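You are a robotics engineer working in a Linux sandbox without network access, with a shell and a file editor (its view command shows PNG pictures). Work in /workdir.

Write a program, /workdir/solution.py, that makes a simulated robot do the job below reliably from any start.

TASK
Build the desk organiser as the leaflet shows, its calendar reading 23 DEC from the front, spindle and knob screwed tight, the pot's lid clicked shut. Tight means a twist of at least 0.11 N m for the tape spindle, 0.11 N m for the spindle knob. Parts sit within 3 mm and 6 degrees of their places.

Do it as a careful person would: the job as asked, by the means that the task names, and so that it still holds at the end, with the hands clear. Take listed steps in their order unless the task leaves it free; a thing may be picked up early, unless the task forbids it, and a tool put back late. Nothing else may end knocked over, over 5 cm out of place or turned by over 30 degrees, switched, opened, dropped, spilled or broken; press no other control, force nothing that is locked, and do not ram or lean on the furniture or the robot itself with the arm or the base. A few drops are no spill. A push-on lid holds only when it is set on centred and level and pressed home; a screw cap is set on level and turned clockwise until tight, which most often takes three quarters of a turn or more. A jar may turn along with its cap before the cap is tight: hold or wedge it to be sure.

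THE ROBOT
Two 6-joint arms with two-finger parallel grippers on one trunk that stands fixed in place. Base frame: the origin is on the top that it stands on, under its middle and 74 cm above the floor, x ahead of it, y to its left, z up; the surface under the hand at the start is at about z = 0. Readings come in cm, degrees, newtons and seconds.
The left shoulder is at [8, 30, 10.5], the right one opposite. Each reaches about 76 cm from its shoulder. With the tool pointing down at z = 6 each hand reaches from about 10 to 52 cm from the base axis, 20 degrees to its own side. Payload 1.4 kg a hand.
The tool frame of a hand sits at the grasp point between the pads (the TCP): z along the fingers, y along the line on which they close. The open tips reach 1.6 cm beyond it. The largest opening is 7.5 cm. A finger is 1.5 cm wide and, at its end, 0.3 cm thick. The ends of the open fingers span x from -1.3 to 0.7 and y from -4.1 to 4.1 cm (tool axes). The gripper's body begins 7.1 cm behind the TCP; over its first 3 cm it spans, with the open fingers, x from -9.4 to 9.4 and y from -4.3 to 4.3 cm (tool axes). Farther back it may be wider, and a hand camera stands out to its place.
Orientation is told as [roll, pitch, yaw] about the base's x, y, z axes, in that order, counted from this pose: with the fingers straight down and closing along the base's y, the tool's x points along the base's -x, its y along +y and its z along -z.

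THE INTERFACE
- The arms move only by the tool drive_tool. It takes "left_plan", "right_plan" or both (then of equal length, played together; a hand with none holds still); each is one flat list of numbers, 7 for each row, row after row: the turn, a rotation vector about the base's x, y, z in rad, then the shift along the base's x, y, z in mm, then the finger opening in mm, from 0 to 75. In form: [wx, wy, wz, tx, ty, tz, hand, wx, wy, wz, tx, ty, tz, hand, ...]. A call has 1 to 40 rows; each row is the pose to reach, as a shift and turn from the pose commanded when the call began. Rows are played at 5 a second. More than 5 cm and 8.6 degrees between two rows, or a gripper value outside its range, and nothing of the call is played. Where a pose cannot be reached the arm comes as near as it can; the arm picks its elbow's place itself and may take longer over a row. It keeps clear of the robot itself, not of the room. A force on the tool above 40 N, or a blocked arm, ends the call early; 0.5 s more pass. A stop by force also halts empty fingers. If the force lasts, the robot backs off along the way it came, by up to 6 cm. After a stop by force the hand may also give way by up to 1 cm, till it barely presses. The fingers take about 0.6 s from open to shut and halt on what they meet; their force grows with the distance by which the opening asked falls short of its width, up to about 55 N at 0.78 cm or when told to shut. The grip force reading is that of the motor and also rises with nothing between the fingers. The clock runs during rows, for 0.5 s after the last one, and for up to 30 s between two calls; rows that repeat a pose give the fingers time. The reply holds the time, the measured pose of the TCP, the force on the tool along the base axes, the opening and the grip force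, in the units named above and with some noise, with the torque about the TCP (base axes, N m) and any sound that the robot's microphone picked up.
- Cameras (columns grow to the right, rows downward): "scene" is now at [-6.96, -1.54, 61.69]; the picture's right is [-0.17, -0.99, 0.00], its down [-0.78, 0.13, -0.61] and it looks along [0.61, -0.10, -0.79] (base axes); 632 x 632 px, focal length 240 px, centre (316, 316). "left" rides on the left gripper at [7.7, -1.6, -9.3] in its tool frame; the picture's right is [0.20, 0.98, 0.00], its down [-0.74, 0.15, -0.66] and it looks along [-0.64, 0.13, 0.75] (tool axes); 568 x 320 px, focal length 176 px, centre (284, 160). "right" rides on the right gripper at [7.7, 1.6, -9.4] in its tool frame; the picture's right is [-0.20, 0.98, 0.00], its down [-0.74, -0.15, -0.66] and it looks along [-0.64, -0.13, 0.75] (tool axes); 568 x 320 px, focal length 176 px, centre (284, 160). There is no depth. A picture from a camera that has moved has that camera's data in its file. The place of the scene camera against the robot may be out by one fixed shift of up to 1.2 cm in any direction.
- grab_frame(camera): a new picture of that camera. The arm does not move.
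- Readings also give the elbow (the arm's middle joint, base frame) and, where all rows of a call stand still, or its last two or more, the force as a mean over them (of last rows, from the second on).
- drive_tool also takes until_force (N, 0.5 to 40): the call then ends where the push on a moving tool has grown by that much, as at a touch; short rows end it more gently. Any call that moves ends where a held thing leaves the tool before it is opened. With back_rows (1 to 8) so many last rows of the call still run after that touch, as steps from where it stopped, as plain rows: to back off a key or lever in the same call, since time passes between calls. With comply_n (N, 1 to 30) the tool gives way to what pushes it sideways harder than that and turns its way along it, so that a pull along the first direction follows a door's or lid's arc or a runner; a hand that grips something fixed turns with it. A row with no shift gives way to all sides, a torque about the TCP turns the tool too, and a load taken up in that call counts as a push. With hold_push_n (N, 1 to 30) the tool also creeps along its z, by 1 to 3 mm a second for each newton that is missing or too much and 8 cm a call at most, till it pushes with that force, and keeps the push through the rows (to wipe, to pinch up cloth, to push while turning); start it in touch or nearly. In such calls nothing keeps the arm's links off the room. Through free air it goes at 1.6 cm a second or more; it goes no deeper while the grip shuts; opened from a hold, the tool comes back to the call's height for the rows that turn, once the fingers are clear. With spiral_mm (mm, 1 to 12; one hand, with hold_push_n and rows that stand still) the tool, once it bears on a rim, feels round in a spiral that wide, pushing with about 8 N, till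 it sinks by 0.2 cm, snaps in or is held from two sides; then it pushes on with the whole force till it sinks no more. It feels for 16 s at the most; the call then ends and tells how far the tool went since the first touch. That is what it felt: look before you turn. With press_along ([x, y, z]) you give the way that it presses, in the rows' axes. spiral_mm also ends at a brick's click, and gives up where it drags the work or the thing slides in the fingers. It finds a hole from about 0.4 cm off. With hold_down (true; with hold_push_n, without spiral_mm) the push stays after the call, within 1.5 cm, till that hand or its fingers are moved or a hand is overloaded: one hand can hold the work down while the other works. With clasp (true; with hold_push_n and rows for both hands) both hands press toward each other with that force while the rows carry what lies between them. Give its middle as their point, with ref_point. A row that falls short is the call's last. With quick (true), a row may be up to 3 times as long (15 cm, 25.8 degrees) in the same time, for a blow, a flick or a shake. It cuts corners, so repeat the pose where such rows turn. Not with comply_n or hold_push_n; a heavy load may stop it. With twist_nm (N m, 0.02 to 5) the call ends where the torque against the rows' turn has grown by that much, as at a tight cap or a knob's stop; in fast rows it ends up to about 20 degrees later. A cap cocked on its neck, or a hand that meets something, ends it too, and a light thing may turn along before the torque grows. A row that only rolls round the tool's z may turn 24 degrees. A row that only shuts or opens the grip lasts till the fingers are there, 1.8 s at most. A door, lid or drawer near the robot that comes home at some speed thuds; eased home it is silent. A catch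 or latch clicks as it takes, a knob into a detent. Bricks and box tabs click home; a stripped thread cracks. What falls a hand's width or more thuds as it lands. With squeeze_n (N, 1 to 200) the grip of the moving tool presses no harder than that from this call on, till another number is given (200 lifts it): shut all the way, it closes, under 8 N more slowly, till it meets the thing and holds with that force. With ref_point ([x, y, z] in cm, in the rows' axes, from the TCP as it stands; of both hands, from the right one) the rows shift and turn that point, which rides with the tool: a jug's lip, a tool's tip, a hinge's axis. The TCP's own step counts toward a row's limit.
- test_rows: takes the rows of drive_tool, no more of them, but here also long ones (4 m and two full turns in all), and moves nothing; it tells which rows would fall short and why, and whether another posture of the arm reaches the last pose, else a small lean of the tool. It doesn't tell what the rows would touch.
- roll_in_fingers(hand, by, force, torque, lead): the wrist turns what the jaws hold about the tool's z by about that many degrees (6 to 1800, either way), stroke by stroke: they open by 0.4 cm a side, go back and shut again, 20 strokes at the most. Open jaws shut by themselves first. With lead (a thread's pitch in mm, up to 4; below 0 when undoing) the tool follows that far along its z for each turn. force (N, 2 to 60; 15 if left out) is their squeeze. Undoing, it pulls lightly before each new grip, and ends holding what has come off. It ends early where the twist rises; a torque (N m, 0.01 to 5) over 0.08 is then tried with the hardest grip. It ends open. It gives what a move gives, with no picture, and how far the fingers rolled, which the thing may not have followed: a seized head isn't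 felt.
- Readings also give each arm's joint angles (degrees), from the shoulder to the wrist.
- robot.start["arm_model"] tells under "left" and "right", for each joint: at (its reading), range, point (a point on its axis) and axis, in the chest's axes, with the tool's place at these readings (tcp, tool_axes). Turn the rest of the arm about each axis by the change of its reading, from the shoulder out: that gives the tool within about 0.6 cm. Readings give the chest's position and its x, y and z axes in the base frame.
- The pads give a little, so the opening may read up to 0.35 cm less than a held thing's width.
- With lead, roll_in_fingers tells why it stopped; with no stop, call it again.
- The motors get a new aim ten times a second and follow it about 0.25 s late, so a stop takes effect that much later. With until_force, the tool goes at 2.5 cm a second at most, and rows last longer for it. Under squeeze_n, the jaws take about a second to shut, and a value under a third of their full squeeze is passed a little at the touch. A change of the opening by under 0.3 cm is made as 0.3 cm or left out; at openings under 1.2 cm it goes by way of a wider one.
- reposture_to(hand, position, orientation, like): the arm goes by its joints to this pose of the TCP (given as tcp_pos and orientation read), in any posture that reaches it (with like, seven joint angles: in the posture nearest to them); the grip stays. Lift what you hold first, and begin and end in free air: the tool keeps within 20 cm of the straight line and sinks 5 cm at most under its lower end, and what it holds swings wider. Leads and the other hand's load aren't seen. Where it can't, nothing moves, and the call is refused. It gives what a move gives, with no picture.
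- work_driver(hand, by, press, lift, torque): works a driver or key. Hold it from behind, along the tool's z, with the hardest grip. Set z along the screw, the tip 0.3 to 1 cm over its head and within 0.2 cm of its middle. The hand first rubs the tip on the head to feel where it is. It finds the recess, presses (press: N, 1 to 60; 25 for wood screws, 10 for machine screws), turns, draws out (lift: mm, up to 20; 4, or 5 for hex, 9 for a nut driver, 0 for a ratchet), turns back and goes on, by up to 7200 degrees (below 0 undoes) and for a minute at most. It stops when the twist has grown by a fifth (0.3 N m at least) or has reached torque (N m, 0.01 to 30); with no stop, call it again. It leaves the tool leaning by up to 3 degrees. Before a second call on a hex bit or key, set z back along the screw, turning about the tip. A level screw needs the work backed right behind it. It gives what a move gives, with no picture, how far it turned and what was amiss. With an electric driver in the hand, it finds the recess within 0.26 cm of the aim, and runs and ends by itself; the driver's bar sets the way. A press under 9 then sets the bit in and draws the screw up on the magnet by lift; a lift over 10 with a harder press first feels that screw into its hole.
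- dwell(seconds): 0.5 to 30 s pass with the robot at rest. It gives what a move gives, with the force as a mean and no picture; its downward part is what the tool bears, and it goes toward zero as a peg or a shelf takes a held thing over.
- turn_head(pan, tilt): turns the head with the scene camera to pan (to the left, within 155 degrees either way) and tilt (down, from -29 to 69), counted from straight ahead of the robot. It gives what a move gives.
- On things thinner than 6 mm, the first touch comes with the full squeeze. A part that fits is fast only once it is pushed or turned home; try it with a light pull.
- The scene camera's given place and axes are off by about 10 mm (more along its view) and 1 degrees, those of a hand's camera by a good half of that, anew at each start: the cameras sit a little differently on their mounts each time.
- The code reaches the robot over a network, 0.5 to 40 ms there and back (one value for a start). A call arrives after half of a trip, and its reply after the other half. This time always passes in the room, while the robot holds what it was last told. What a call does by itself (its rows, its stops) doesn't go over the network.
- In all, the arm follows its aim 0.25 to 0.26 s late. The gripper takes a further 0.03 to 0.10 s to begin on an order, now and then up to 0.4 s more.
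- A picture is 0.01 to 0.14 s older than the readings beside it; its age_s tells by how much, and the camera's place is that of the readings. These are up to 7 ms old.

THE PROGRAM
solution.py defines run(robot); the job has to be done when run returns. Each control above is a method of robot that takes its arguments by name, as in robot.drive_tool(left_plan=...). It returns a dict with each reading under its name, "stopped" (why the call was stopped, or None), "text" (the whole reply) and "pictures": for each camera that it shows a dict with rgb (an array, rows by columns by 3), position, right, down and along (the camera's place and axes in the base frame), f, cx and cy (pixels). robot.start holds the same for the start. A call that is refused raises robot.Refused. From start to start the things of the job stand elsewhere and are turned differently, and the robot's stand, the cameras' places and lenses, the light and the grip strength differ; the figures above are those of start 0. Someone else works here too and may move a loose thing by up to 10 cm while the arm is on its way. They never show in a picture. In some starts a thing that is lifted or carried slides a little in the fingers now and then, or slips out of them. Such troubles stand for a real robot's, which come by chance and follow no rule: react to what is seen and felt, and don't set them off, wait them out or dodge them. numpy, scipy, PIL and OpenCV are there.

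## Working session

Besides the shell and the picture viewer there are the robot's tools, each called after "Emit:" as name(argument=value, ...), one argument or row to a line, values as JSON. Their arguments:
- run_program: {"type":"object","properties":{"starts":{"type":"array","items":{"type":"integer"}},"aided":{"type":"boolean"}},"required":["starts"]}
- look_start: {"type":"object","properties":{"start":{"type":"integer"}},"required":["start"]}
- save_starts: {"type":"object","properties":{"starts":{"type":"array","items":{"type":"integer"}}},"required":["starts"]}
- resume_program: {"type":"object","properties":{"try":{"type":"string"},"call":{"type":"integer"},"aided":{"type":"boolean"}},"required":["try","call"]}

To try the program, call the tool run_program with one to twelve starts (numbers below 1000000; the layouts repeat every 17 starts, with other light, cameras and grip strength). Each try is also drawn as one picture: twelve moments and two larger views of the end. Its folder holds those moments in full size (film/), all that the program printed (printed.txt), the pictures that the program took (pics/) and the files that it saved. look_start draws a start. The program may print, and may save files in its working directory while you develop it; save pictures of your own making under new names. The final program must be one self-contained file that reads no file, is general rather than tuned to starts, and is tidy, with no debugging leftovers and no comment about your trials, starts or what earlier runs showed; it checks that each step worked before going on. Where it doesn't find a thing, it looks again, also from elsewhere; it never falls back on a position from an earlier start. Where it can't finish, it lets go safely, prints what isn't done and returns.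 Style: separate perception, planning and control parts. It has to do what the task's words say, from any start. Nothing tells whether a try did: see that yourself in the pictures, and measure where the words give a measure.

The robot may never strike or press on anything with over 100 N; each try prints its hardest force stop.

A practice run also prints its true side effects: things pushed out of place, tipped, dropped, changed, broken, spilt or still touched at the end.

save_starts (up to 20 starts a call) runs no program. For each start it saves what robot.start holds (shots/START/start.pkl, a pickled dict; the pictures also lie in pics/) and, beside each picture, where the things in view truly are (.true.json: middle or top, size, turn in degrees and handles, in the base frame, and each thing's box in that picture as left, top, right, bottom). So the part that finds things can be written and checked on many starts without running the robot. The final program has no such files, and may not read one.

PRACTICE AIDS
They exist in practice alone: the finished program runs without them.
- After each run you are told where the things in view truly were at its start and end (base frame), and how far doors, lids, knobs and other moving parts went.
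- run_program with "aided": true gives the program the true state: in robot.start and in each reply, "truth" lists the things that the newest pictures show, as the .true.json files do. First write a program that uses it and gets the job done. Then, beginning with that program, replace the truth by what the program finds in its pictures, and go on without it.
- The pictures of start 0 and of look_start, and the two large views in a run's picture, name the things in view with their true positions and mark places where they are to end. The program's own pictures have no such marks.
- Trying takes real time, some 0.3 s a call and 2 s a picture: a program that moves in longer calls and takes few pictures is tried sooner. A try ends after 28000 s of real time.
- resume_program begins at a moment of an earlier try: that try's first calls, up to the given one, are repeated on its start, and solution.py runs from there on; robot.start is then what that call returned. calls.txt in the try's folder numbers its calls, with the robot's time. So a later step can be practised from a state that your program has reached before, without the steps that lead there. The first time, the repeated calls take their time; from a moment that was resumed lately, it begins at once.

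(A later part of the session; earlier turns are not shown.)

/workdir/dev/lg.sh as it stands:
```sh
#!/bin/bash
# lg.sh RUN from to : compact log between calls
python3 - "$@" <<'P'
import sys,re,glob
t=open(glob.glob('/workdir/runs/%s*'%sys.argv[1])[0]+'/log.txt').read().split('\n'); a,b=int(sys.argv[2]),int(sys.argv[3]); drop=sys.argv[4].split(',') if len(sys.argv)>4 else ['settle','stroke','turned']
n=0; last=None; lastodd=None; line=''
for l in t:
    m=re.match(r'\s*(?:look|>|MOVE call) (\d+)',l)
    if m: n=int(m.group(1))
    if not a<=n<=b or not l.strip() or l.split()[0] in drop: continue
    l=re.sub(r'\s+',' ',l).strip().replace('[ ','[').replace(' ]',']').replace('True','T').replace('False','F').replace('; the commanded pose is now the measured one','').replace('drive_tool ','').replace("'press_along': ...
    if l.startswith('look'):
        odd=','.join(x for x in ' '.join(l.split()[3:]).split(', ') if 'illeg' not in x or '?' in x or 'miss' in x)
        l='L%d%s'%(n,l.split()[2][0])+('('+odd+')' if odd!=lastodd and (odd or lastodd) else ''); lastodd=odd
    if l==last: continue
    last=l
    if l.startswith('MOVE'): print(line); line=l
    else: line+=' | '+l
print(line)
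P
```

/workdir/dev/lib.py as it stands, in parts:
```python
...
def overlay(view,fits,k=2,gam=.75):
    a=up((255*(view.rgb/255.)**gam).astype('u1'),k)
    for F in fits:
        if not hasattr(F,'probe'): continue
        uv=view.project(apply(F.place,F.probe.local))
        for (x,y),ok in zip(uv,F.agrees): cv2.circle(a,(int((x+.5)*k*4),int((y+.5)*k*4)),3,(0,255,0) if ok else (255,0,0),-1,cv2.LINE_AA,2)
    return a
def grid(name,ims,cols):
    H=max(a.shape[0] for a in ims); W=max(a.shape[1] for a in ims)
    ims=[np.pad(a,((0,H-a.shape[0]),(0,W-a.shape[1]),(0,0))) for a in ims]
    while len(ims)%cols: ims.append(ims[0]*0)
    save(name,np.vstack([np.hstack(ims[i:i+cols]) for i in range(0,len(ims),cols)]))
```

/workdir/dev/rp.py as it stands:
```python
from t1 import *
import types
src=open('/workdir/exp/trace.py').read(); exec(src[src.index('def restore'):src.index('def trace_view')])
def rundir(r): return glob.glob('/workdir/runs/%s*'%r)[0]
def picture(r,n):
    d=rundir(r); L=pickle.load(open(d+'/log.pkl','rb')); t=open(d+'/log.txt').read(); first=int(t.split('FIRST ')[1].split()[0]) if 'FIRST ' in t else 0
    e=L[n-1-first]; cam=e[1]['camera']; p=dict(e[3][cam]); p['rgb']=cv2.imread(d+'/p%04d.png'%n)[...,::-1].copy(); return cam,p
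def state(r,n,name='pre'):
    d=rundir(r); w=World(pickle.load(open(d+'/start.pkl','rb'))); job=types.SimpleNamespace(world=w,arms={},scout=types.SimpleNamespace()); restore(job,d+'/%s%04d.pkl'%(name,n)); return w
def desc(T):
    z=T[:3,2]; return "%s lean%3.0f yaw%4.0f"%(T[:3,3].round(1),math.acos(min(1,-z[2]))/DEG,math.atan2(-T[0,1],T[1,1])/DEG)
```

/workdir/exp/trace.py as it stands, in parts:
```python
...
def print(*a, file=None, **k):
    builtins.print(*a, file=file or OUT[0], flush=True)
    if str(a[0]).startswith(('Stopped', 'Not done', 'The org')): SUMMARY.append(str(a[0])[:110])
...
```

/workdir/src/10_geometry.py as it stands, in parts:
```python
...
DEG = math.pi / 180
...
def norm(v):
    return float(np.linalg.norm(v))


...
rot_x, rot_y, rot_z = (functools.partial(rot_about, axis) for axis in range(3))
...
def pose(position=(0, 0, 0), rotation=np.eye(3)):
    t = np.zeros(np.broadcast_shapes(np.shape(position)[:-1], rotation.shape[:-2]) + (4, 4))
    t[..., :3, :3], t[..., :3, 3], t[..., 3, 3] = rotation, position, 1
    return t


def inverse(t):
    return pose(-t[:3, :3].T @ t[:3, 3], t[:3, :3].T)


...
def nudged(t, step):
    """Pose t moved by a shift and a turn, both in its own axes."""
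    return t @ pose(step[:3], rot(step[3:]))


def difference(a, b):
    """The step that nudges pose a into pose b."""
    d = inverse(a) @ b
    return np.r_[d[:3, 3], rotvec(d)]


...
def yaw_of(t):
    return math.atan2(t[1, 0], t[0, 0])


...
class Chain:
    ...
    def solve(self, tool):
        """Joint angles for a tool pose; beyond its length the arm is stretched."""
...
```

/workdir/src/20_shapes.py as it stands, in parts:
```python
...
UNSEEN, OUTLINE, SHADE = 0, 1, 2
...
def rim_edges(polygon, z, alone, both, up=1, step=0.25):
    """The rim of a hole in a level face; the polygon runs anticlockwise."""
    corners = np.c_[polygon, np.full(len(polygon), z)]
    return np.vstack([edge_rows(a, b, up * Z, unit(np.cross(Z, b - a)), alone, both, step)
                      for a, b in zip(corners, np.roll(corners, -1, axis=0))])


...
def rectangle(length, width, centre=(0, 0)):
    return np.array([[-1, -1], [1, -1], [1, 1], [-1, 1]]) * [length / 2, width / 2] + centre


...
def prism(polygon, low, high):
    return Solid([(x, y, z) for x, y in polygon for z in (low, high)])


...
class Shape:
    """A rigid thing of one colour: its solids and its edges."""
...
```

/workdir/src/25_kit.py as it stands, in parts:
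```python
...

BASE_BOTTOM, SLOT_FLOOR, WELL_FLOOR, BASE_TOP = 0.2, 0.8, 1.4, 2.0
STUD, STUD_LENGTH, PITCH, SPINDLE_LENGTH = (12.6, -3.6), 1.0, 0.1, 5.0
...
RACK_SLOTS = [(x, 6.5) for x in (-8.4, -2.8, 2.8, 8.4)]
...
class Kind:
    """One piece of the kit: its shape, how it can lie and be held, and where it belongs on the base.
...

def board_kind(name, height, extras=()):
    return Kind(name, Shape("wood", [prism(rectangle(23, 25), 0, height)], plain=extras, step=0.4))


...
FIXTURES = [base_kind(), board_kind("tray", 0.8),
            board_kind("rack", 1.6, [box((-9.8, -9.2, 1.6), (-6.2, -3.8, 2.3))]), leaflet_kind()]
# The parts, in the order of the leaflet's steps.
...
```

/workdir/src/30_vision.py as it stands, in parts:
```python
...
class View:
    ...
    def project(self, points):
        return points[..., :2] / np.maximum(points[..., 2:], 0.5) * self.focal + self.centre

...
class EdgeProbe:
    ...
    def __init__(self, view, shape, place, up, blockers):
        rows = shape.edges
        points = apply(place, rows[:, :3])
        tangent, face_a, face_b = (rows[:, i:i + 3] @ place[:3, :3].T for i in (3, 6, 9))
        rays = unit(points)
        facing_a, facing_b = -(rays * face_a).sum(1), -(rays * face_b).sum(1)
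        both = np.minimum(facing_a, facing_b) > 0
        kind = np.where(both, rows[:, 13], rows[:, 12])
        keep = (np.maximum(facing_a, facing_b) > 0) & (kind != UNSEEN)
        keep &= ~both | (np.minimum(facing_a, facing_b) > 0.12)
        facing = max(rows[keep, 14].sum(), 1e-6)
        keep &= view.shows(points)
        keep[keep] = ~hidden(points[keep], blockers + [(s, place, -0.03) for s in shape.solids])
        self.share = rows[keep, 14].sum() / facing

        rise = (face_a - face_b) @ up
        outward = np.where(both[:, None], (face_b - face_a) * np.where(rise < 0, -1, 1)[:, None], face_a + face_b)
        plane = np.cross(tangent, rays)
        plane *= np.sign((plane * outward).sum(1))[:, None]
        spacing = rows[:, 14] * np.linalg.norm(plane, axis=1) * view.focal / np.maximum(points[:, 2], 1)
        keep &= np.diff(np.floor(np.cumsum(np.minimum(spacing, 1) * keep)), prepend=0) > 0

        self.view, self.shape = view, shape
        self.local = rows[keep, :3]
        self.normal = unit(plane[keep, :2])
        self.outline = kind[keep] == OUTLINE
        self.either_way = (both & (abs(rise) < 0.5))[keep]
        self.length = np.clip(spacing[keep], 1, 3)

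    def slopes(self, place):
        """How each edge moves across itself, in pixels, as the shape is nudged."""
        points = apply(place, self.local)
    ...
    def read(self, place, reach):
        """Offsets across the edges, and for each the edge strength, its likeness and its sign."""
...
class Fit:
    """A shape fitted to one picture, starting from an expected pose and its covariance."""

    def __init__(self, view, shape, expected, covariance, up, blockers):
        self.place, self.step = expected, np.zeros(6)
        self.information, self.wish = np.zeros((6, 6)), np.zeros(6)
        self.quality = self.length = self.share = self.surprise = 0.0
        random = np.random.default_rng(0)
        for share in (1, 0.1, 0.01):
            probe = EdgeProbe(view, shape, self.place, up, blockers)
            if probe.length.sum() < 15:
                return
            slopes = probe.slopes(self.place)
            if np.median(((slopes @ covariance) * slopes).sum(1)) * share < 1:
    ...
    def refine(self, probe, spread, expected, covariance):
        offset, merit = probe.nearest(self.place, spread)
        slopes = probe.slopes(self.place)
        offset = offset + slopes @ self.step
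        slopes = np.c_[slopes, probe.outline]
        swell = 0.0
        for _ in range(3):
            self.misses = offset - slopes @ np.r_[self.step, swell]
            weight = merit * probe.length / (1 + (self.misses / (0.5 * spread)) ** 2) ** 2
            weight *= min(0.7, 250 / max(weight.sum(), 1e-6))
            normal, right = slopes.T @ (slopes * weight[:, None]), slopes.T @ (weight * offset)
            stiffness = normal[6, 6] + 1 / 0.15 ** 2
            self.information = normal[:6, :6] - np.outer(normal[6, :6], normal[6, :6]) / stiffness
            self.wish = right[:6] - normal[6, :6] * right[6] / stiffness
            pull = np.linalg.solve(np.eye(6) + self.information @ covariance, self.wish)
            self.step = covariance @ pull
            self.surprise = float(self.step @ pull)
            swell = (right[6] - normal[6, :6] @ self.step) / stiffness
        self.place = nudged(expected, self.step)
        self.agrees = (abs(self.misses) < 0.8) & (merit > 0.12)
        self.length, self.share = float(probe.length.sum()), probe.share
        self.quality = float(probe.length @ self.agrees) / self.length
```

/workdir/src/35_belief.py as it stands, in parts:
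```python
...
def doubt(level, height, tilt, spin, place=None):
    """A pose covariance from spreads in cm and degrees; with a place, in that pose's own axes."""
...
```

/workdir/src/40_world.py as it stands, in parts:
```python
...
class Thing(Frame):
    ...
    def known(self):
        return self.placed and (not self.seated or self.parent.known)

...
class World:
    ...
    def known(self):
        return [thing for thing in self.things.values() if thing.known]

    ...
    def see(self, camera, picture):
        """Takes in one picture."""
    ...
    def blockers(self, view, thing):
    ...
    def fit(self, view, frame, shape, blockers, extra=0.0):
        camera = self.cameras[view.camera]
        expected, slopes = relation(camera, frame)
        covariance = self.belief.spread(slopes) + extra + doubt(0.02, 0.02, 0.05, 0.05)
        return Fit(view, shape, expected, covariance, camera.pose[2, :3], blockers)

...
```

View /workdir/v/a.png

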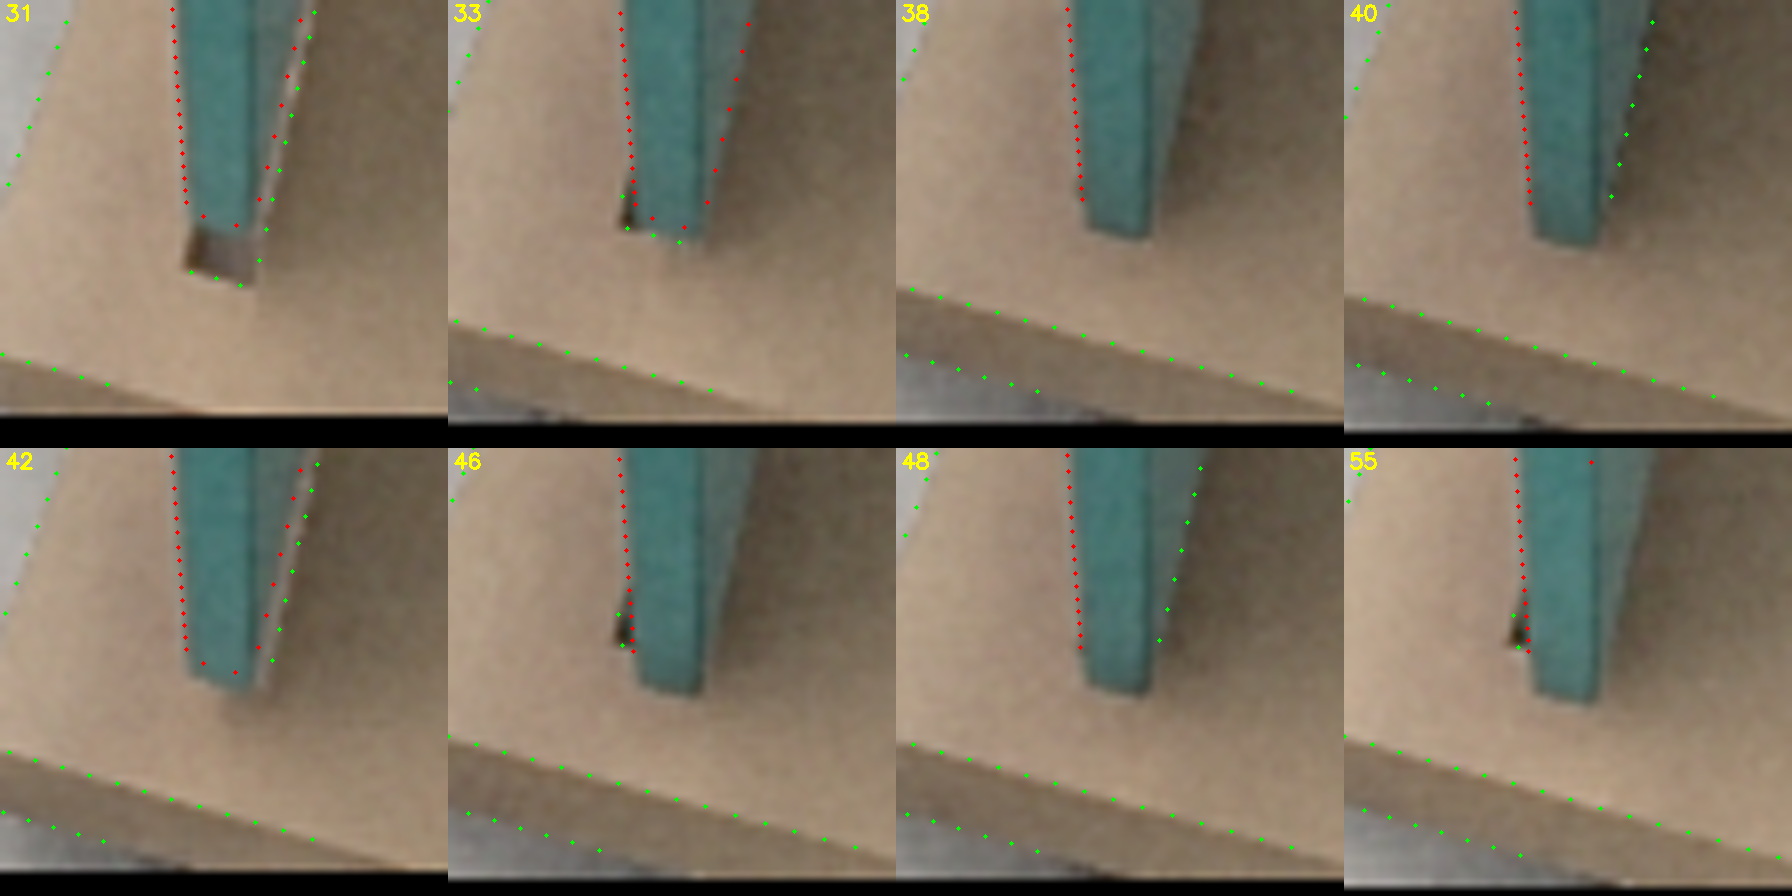

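```bash
cd /workdir && dev/lg.sh 012_start3 255 284 | cut -c1-900 | tail -2; echo; dev/lg.sh 012_start4 205 462 settle,stroke,turned,pick,gripped | sed 's/held T T/h/g' | cut -c1-1000; echo;  dev/lg.sh 012_start16 195 307 settle,stroke,turned,pick,gripped | sed 's/held T T/h/g' | cut -c1-900 | tail -5
```

```text
 | L255r | held T T [0. -0.03 2.43] 0.27 | L257r | held T T [0.12 0.08 0.96] 0.52 | aim [-0.01 -0.05 0.84] [0.01 -0.06 -0.14] | probe 0.5 [-0.03 -0.02 0.29] | L262r | held T T [-0.01 -0.05 0.23] 0.36 | down [0.07 -0.02 -0.1] | L266r | released T [-0.02 -0.02 -0.13] 0.17
MOVE call 266 cpu 52 month bar left [23.9 19.8 4.7] lean15 yaw-89 -> [25.8 -14.2 3.8] lean15 yaw-93 seat | L269l | pick month bar seen T [0. 0. 0.] [0.13 0.01 -0.01] | gripped 1.5 1.6 | L274l | held T T [0.04 0.19 2.58] 0.77 | L276l | held T T [-0.04 0.21 0.95] 0.22 | aim [-0.01 -0.05 0.88] [-0.01 0.02 0.15] | probe 0.6 [-0.13 0.08 0.47] | L279l | held T T [-0.03 0.06 0.37] 0.22 | down [-0.04 -0.14 0.46] | rubbed [-0.02 -0.1 0.43] | L284l | released T [-0.31 -0.09 0.27] 2.81 | SETBACK there is no way to take the month bar to its place | calls 284 cpu 59.832998797 {'drive_tool': 643, 'grab_frame': 72}

 | L207l | h [-0.1 0.2 1.02] 0.4 | rubbed [-0.04 -0.03 0.89] | L209l | h [-0.08 0.07 0.85] 0.66 | down [0.06 -0.12 0.85] | rubbed [0.02 -0.07 0.84] | L214l(white divider?) | released T [-0.02 -0.11 0.88] 1.68
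MOVE call 214 cpu 18 white divider right [23.4 -9. 5.7] lean8 yaw90 -> [23.5 -9. 4.8] lean8 yaw91 seat | L218r() | L226r | h [-0.62 0.08 2.82] 7.78 | SETBACK the white divider has slid in the fingers
MOVE call 226 cpu 19 white divider right [23.5 -8.8 8.2] lean8 yaw91 -> [23.4 -9.2 5.5] lean1 yaw91 seat | L228r | h [-0.15 0.15 3.1] 0.57 | L230r | h [0.06 0.12 1.76] 0.3 | aim [-0.07 -0.06 1.62] [0.29 -0.07 -0.12] | probe 1.2 [-0.01 -0.02 0.72] | L235r | h [-0.07 -0.05 0.7] 0.53 | down [-0.18 0.01 -0.04] | L239r(white divider?) | released T [-0.18 0.01 -0.09] 0.49
MOVE call 239 cpu 22 teal cube left [45.5 12.6 2.6] lean0 yaw-108 -> [28. 7. 2.6] lean0 yaw-120 spot | L243l() | SETBACK something has moved | view teal cube [42.35 7.86 1.79] left | L245l | view teal cube [42.41 7.86 1.77] left | L247l
MOVE call 247 cpu 27 teal cube left [42.4 7.7 2.5] lean8 yaw-109 -> [40.1 1.1 2.6] lean8 yaw60 spot | L249l | L254l | h [-17.5 13.81 0.8] 103.31 | L259l | released T [-17.43 13.74 -1.6] 104.62
MOVE call 259 cpu 28 teal cube right [39.2 1.6 2.8] lean46 yaw150 -> [26.7 -17.7 4.4] lean45 yaw91 seat | L263r | L271r | h [0.12 -0.04 2.52] 0.44 | L273r | h [-0.17 0.2 1.15] 0.54 | aim [-0.12 0.16 1.08] [0.38 -0.1 -0.5] | probe 0.5 [-0.08 0.13 0.53] | L278r | h [-0.15 0.19 0.57] 0.61 | rubbed [-0.19 0.25 0.56] | L280r | h [-0.3 0.23 0.44] 1.89 | L282r | h [0.05 -0.01 0.88] 0.68 | aim [0.02 0. 0.97] [0.04 -0.14 -0.09] | probe 0.5 [0.04 0.05 0.04] | L285r | h [-0.03 0.06 -0.] 0.23 | L288r | released T [-0.04 0.02 -0.01] 0.15
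MOVE call 288 cpu 32 orange cube left [30. 18.6 4.1] lean0 yaw-87 -> [25. 4. 2.6] lean0 yaw45 spot | L291l | L297l | held F T [-24.77 -1.06 0.52] 135.72 | L305l | released T [-24.26 -1.26 -1.54] 135.74
MOVE call 305 cpu 33 orange cube right [25. 3.6 2.6] lean1 yaw135 -> [26.7 -20.6 4.1] lean0 yaw-89 seat | L309r | L316r | h [0.12 0.02 2.78] 0.66 | L318r | h [-0.06 0.12 0.75] 0.67 | aim [0.03 -0.07 0.78] [0.04 0.02 0.1] | probe 0.5 [-0.04 -0.02 0.32] | L323r | h [-0.02 -0.01 0.31] 0.28 | rubbed [0.04 0. 0.08] | L325r | h [-0.01 -0.02 0.05] 0.39 | L328r | released T [-0.02 0.02 -0.] 0.5
MOVE call 328 cpu 36 month bar left [22.5 18.6 4.7] lean15 yaw-86 -> [23.1 -18.3 3.8] lean15 yaw-89 seat | L331l | L337l | h [-0.14 0.21 1.97] 0.32 | L339l | h [0.03 0.07 1.5] 1.07 | aim [0.04 -0. 1.17] [-0.04 -0.04 0.15] | probe 0.6 [-0.01 0.04 0.45] | L343l | h [-0.08 0.04 0.41] 0.16 | rubbed [0.16 -0.13 0.33] | L345l | h [0.05 0.02 0.32] 0.38 | down [0.2 -0.15 0.02] | L350l | released T [0.02 -0.11 -0.07] 0.22
MOVE call 350 cpu 37 pot right [30.3 -40.7 3.2] lean0 yaw-110 -> [25. -26.1 3.8] lean0 yaw71 seat | L354r | L361r | h [-0.36 0.24 2.81] 0.7 | L363r | h [-0.02 -0.11 1.2] 0.81 | aim [0.04 -0.01 0.99] [-0.25 0.04 0.05] | probe 0.6 [-0. -0.06 0.05] | L368r | h [-0.05 -0.02 0.05] 0.16 | L370r | released T [0.05 -0.02 -0.04] 0.16
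MOVE call 370 cpu 39 lid right [30.2 -46.9 3.7] lean0 yaw50 -> [25. -26.1 7.] lean0 yaw31 seat | L372r | L378r | h [0.12 -0. 2.61] 0.16 | L380r | h [-0.07 0.1 0.92] 0.14 | aim [0. 0.04 0.92] [-0.02 -0.03 0.2] | probe 0.5 [-0.13 -0.04 0.] | L383r | h [-0.1 -0.04 0.03] 0.32 | > 385 {'until_force': 32} t 743.5 F [0.4, 0.4, 21.9] grip 1.43 58.0 ['heard: snap'] | L389r(lid?) | released T [-0.09 -0.07 -0.01] 0.8
MOVE call 389 cpu 41 teal cup right [20.7 -56.7 8.2] lean0 yaw-20 -> [32.3 -17.8 8.8] lean0 yaw-69 seat | L391r() | L397r | h [0.2 -0.1 2.65] 0.43 | L399r | h [-0.12 -0.15 1.11] 0.13 | aim [0.03 0.02 1.01] [0.02 0.15 -0.03] | probe 0.6 [-0.09 0.08 0.46] | L404r | h [-0.09 0.11 0.48] 0.43 | rubbed [-0.01 0.09 0.44] | L406r | h [-0.11 0.07 0.47] 0.92 | L408r | h [-0.05 0.04 1.04] 0.16 | aim [0.04 -0.13 0.9] [0.24 0.04 0.] | probe 0.6 [-0.05 -0.05 0.1] | L413r | h [0.01 -0.01 0.1] 0.03 | L416r | released T [-0.05 0. -0.01] 0.32
MOVE call 416 cpu 44 orange cup right [40.5 -50. 6.7] lean0 yaw70 -> [32.4 -24. 7.3] lean0 yaw-79 seat | L418r | L425r | held T F [0.14 -0.03 2.88] 0.3 | L427r(spindle:missing) | h [-0.13 0.09 1.06] 0.53 | aim [0.05 0.02 1.14] [-0.19 -0.05 0.23] | probe 0.6 [-0.05 -0.02 0.37] | L432r(spindle:missing,knob:missing) | h [-0.05 -0.04 0.42] 0.38 | rubbed [0.03 -0.02 0.1] | L434r | h [-0.05 -0.03 0.07] 0.65 | L437r(spindle?,knob:missing) | released T [-0. 0.07 -0.02] 0.49 | view spindle [30.01 -53.33 3.29] right | L439r()
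MOVE call 439 cpu 46 yellow cup right [39.4 -40.8 5.2] lean0 yaw50 -> [32.5 -30.3 5.8] lean0 yaw-89 seat | L441r | L447r | h [0.16 -0.08 2.5] 0.71 | L449r | h [-0.08 -0.13 1.1] 0.4 | aim [0. 0.05 0.96] [-0.11 0.01 -0.2] | probe 0.6 [-0.01 0.07 -0.01] | L452r | h [-0.02 0.02 -0.02] 0.27 | L454r(blue roll:missing) | released T [0. 0.04 -0.05] 0.28 | view blue roll [20. -63. 2.5] right | L456r() | view base [28.32 -9.43 4.] right | L458r | view base [28.5 -19.42 4.] right | L460r | view base [28.69 -29.42 4.] right | L462r | final teal divider T [0.01 -0. -0.02] 0.68 | final orange divider T [-0.01 -0.02 -0.08] 1.17 | final yellow divider T [-0.04 0. -0.04] 0.33 | final white divider T [0. -0.02 -0.05] 0.29 | final teal cube T [0.01 0.02 -0.05] 0.58 | final orange cube T [0. -0.03 -0.05] 0.39 | final month bar T [-0.03 -0.03 -0.06] 4.59 | final pot T [0.03 -0.05 -0.03] 0.34 | final lid F [-0.05 -0.02 -0.06] 0.24 | final teal cup T [-0.03 0.01 -0.07] 0.38 | final orange cup T [0.01 0.06 -0

MOVE call 209 cpu 22 pot right [29.8 -38.6 3.2] lean0 yaw50 -> [25.7 -21.5 3.8] lean0 yaw67 seat | L213r | L218r | h [-0.01 0.04 2.6] 0.84 | L220r | h [-0.04 -0.02 1.03] 0.26 | aim [-0.04 -0.02 1.03] [-0.23 -0.14 0.02] | probe 0.6 [-0.12 -0.1 0.03] | L222r | h [-0.04 -0.04 0.03] 0.19 | L225r | released T [-0.05 -0.09 -0.05] 0.1
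MOVE call 225 cpu 23 lid right [30.1 -44.8 3.7] lean0 yaw60 -> [25.7 -21.5 6.9] lean0 yaw-13 seat | L227r | L233r | h [-0.02 -0.19 2.64] 0.36 | L235r | h [-0.12 -0.14 1.02] 0.11 | aim [0.07 -0.01 0.92] [-0.18 -0.05 0.06] | probe 0.5 [-0.01 -0.05 0.] | L238r | h [0.05 -0.03 0.06] 0.15 | > 240 {'until_force': 32} t 423.1 F [2.9, -0.3, 20.6] grip 1.43 55.9 ['heard: snap'] | L244r(lid?) | released T [0.1 0.03 -0.04] 0.68
MOVE call 244 cpu 25 teal cup right [39.9 -57.4 8.2] lean0 yaw70 -> [33.6 -13.8 8.8] lean0 yaw127 seat | L246r() | L254r | h [0.02 -0.17 2.68] 0.58 | L256r | h [0.03 -0. 0.99] 0.17 | aim [0.03 -0. 0.99] [0.03 -0.17 0.18] | probe 0.6 [-0. 0.08 0.09] | L258r | h [-0. 0.06 0.17] 0.08 | down [-0.01 0.05 -0.04] | L262r | released T [0.01 0.03 -0.09] 0.23
MOVE call 262 cpu 27 orange cup right [29.1 -66. 5.9] lean0 yaw40 -> [33.2 -20. 7.3] lean0 yaw-73 seat | L264r | L271r | h [0.27 0.08 2.86] 0.54 | L273r | h [0.08 -0.06 1.07] 0.51 | aim [0.04 -0.04 0.96] [0.04 -0.29 0.05] | probe 0.6 [-0.08 -0.03 0.4] | L276r | h [-0.01 -0.03 0.4] 0.29 | rubbed [-0.02 -0.1 -0.04] | L278r | h [0.01 -0.04 -0.05] 0.3 | L282r | released T [0.01 -0.03 -0.09] 0.11
MOVE call 282 cpu 29 yellow cup right [44.7 -47.8 4.7] lean4 yaw-0 -> [32.8 -26.4 5.8] lean15 yaw67 seat | L284r | L289r | h [-0.09 0.04 2.72] 1.01 | L291r | h [-0.02 -0.08 1.1] 0.16 | aim [-0.09 -0.02 1.09] [0.1 -0.15 -0.21] | probe 0.6 [0.03 0.04 0.25] | L296r | h [-0.05 0.02 0.25] 0.44 | down [-0.04 0.04 0.01] | L300r | released T [0.04 0.04 -0.02] 0.05 | view base [30.27 -5.15 4.] right | L302r | view base [29.71 -15.13 4.] right | L304r | view base [29.15 -25.11 4.] right | L306r | final teal divider T [-0. 0.02 -0.03] 0.46 | final orange divider T [-0.06 -0.01 -0.02] 0.37 | final yellow divider T [-0. -0.03 -0.01] 0.89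 | final white divider T [-0.07 -0.06 -0.02] 0.95 | final teal cube T [0.02 0.02 -0.04] 0.71 | final orange cube T [-0.05 0.03 -0.05] 0.91 | final month bar T [-0.08 -0.02 -0.19] 2.54 | final pot T [0.01 -0.06 -0.01] 0.35 | final lid T [0.05 0.08 -0.14] 0.25 | final t
```

```bash
cd /workdir && export OMP_NUM_THREADS=1 && cat > dev/hon.py <<'P'
from rp import *
import copy
# single-picture errors of seated parts, against their seats
def nearest(w,t):
    seat=w.base.pose@t.kind.seat; c=seat@t.kind.spins
    return c[np.argmin([norm(difference(x,t.pose)[3:]) for x in c])] if not t.kind.round else seat@pose(rotation=rot_z(yaw_of(inverse(seat)@t.pose)))
rows=collections.defaultdict(list); rng=np.random.default_rng(0)
for run,lo in (('012_start4',100),('012_start16',60),('012_start3',60)):
    for f in sorted(glob.glob(rundir(run)+'/pre*.pkl'))[::2]:
        n=int(f[-8:-4])
        if n<lo: continue
        w=state(run,n); cam,p=picture(run,n)
        if cam=='scene': continue
        v=w.see(cam,p)
        if w.base.seen!=w.looks: continue
        for t in w.known():
            if not t.seated: continue
            S=nearest(w,t); C=inverse(w.cameras[cam].pose); cov=doubt(.2,.2,2.5,0 if t.kind.round else 2.5)
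            if norm((C@S)[:3,3])>24: continue
            st=nudged(S,rng.standard_normal(6)*np.sqrt(np.diag(cov))*.5)
            F=Fit(v,t.shape,C@st,cov,w.cameras[cam].pose[2,:3],w.blockers(v,t))
            if F.length<70 or F.share<.4: continue
            e=difference(C@S,F.place); err=norm(F.place[:3,3])*.0012
            I=np.linalg.inv(np.eye(6)+F.information@doubt(err,err,err/t.shape.radius/DEG*1.5,err/t.shape.radius/DEG*1.5))@F.information
            P=cov@np.linalg.inv(np.eye(6)+I@cov)+doubt(.04,.03,.3,.5)
            rows[t.name.split()[-1]].append(np.r_[e[:3],e[3:]/DEG,e@np.linalg.solve(P,e),F.quality])
for k,r in rows.items():
    r=np.array(r); print('%-8s n%3d mean'%(k,len(r)),r[:,:3].mean(0).round(2),'rms',np.sqrt((r[:,:6]**2).mean(0)).round(2),'chi2 med %.1f p90 %.1f'%tuple(np.percentile(r[:,6],[50,90])),'q %.2f p10 %.2f'%(r[:,7].mean(),np.percentile(r[:,7],10)))
P
cd dev; time python3 hon.py
cd ..; cp src/30_vision.py /tmp/30_old.py; python3 - <<'P'
p='src/30_vision.py'; s=open(p).read()
s=s.replace('''        self.length = np.clip(spacing[keep], 1, 3)
''','''        self.length = np.clip(spacing[keep], 1, 3)
        across = ((view.project(points[keep]) - view.project(place[:3, 3])) * self.normal).sum(1)
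        self.line = np.unique(np.rint(np.arctan2(*self.normal.T) / (20 * DEG)) + 20 * np.rint(across / 5), return_inverse=True)[1]
''')
s=s.replace('''            weight = merit * probe.length / (1 + (self.misses / (0.5 * spread)) ** 2) ** 2
            weight *= min(0.7, 250 / max(weight.sum(), 1e-6))
''','''            weight = merit * probe.length / (1 + (self.misses / (0.5 * spread)) ** 2) ** 2
            weight /= 1 + self.LINE_ERROR ** 2 * np.bincount(probe.line, weight)[probe.line]
''')
s=s.replace('''starting from an expected pose and its covariance."""
''','''starting from an expected pose and its covariance."""

    # The error, in pixels, that all the samples along one line have in common.
    LINE_ERROR = 0.25
''')
open(p,'w').write(s)
P
cd dev; time python3 hon.py
```

```text
divider  n111 mean [-0.02  0.   -0.08] rms [0.09 0.07 0.13 1.09 0.54 0.53] chi2 med 2.1 p90 7.5 q 0.92 p10 0.83
cube     n 41 mean [ 0.01  0.01 -0.13] rms [0.08 0.06 0.14 0.74 0.5  0.48] chi2 med 4.1 p90 11.7 q 0.95 p10 0.89
bar      n 11 mean [-0.01 -0.05 -0.09] rms [0.04 0.06 0.11 2.71 0.38 0.36] chi2 med 6.2 p90 11.5 q 0.97 p10 0.96
pot      n  6 mean [ 0.02 -0.01  0.03] rms [0.05 0.05 0.08 0.58 1.77 0.01] chi2 med 3.6 p90 6.9 q 0.73 p10 0.59
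lid      n 15 mean [-0.01 -0.02 -0.06] rms [0.06 0.06 0.08 0.59 0.53 0.  ] chi2 med 3.1 p90 5.7 q 0.86 p10 0.77
cup      n  8 mean [-0.03 -0.01 -0.09] rms [0.04 0.07 0.1  0.76 0.56 0.  ] chi2 med 7.3 p90 11.1 q 0.89 p10 0.79
divider  n108 mean [-0.01  0.01 -0.07] rms [0.08 0.07 0.1  0.9  0.54 0.55] chi2 med 2.1 p90 4.7 q 0.93 p10 0.85
cube     n 40 mean [ 0.02  0.01 -0.11] rms [0.07 0.06 0.13 0.86 0.71 0.8 ] chi2 med 4.1 p90 8.4 q 0.95 p10 0.89
bar      n 12 mean [-0.02 -0.04 -0.08] rms [0.04 0.05 0.11 2.08 1.15 0.83] chi2 med 3.6 p90 6.6 q 0.94 p10 0.89
pot      n  6 mean [-0.01 -0.01  0.01] rms [0.1  0.05 0.16 1.09 1.35 0.02] chi2 med 3.9 p90 14.9 q 0.68 p10 0.48
lid      n 15 mean [-0.01 -0.05 -0.07] rms [0.07 0.07 0.08 0.6  0.66 0.01] chi2 med 2.9 p90 6.0 q 0.86 p10 0.78
cup      n  8 mean [-0.01 -0.01 -0.09] rms [0.04 0.05 0.1  0.77 0.5  0.  ] chi2 med 7.1 p90 11.0 q 0.90 p10 0.79
real	0m26.229s
user	0m25.428s
sys	0m0.455s

real	0m25.726s
user	0m25.280s
sys	0m0.257s
```

```bash
cd /workdir && export OMP_NUM_THREADS=1 && python3 - <<'P'
p='src/25_kit.py'; s=open(p).read()
s=s.replace("= 0.2, 0.8, 1.4, 2.0","= 0.2, 0.75, 1.35, 2.0")
s=s.replace('''def board_kind(name, height, extras=()):
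    return Kind(name, Shape("wood", [prism(rectangle(23, 25), 0, height)], plain=extras, step=0.4))
''','''def board_kind(name, height, slots=(), extras=()):
    marks = [rim_edges(rectangle(0.72, 9.12, at), height, SHADE, SHADE) for at in slots]
    return Kind(name, Shape("wood", [prism(rectangle(23, 25), 0, height)], marks, extras, step=0.4))
''')
s=s.replace('board_kind("rack", 1.6, [box','board_kind("rack", 1.6, RACK_SLOTS, [box')
open(p,'w').write(s)
P
cat > dev/zr.py <<'P'
from rp import *
ims=[]
for run,n in (('012_start1',74),('012_start16',None),('012_start4',None),('012_start9',None)):
    if n is None:
        n=[int(l.split()[1]) for l,m in zip(open(rundir(run)+'/log.txt').read().split('\n'),open(rundir(run)+'/log.txt').read().split('\n')[1:]) if 'pick white div' in m or 'pick yellow div' in m][:2][-1]
    w=state(run,n); cam,p=picture(run,n); v=w.see(cam,p); t=w.things['rack']
    F=w.fit(v,t,t.shape,w.blockers(v,t)); print(run,n,F.quality,F.length); a=overlay(v,[F],3)[::-1,::-1]; ims.append(a[330:960,400:1400])
grid('a',ims,2)
P
cd dev; python3 zr.py
```

```text
012_start1 74 0.9849002944687576 751.2424269801975
012_start16 118 0.9387971751107939 1057.7834203670109
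012_start4 175 1.0 20.60254458481465
012_start9 153 1.0 105.96407861483455
```

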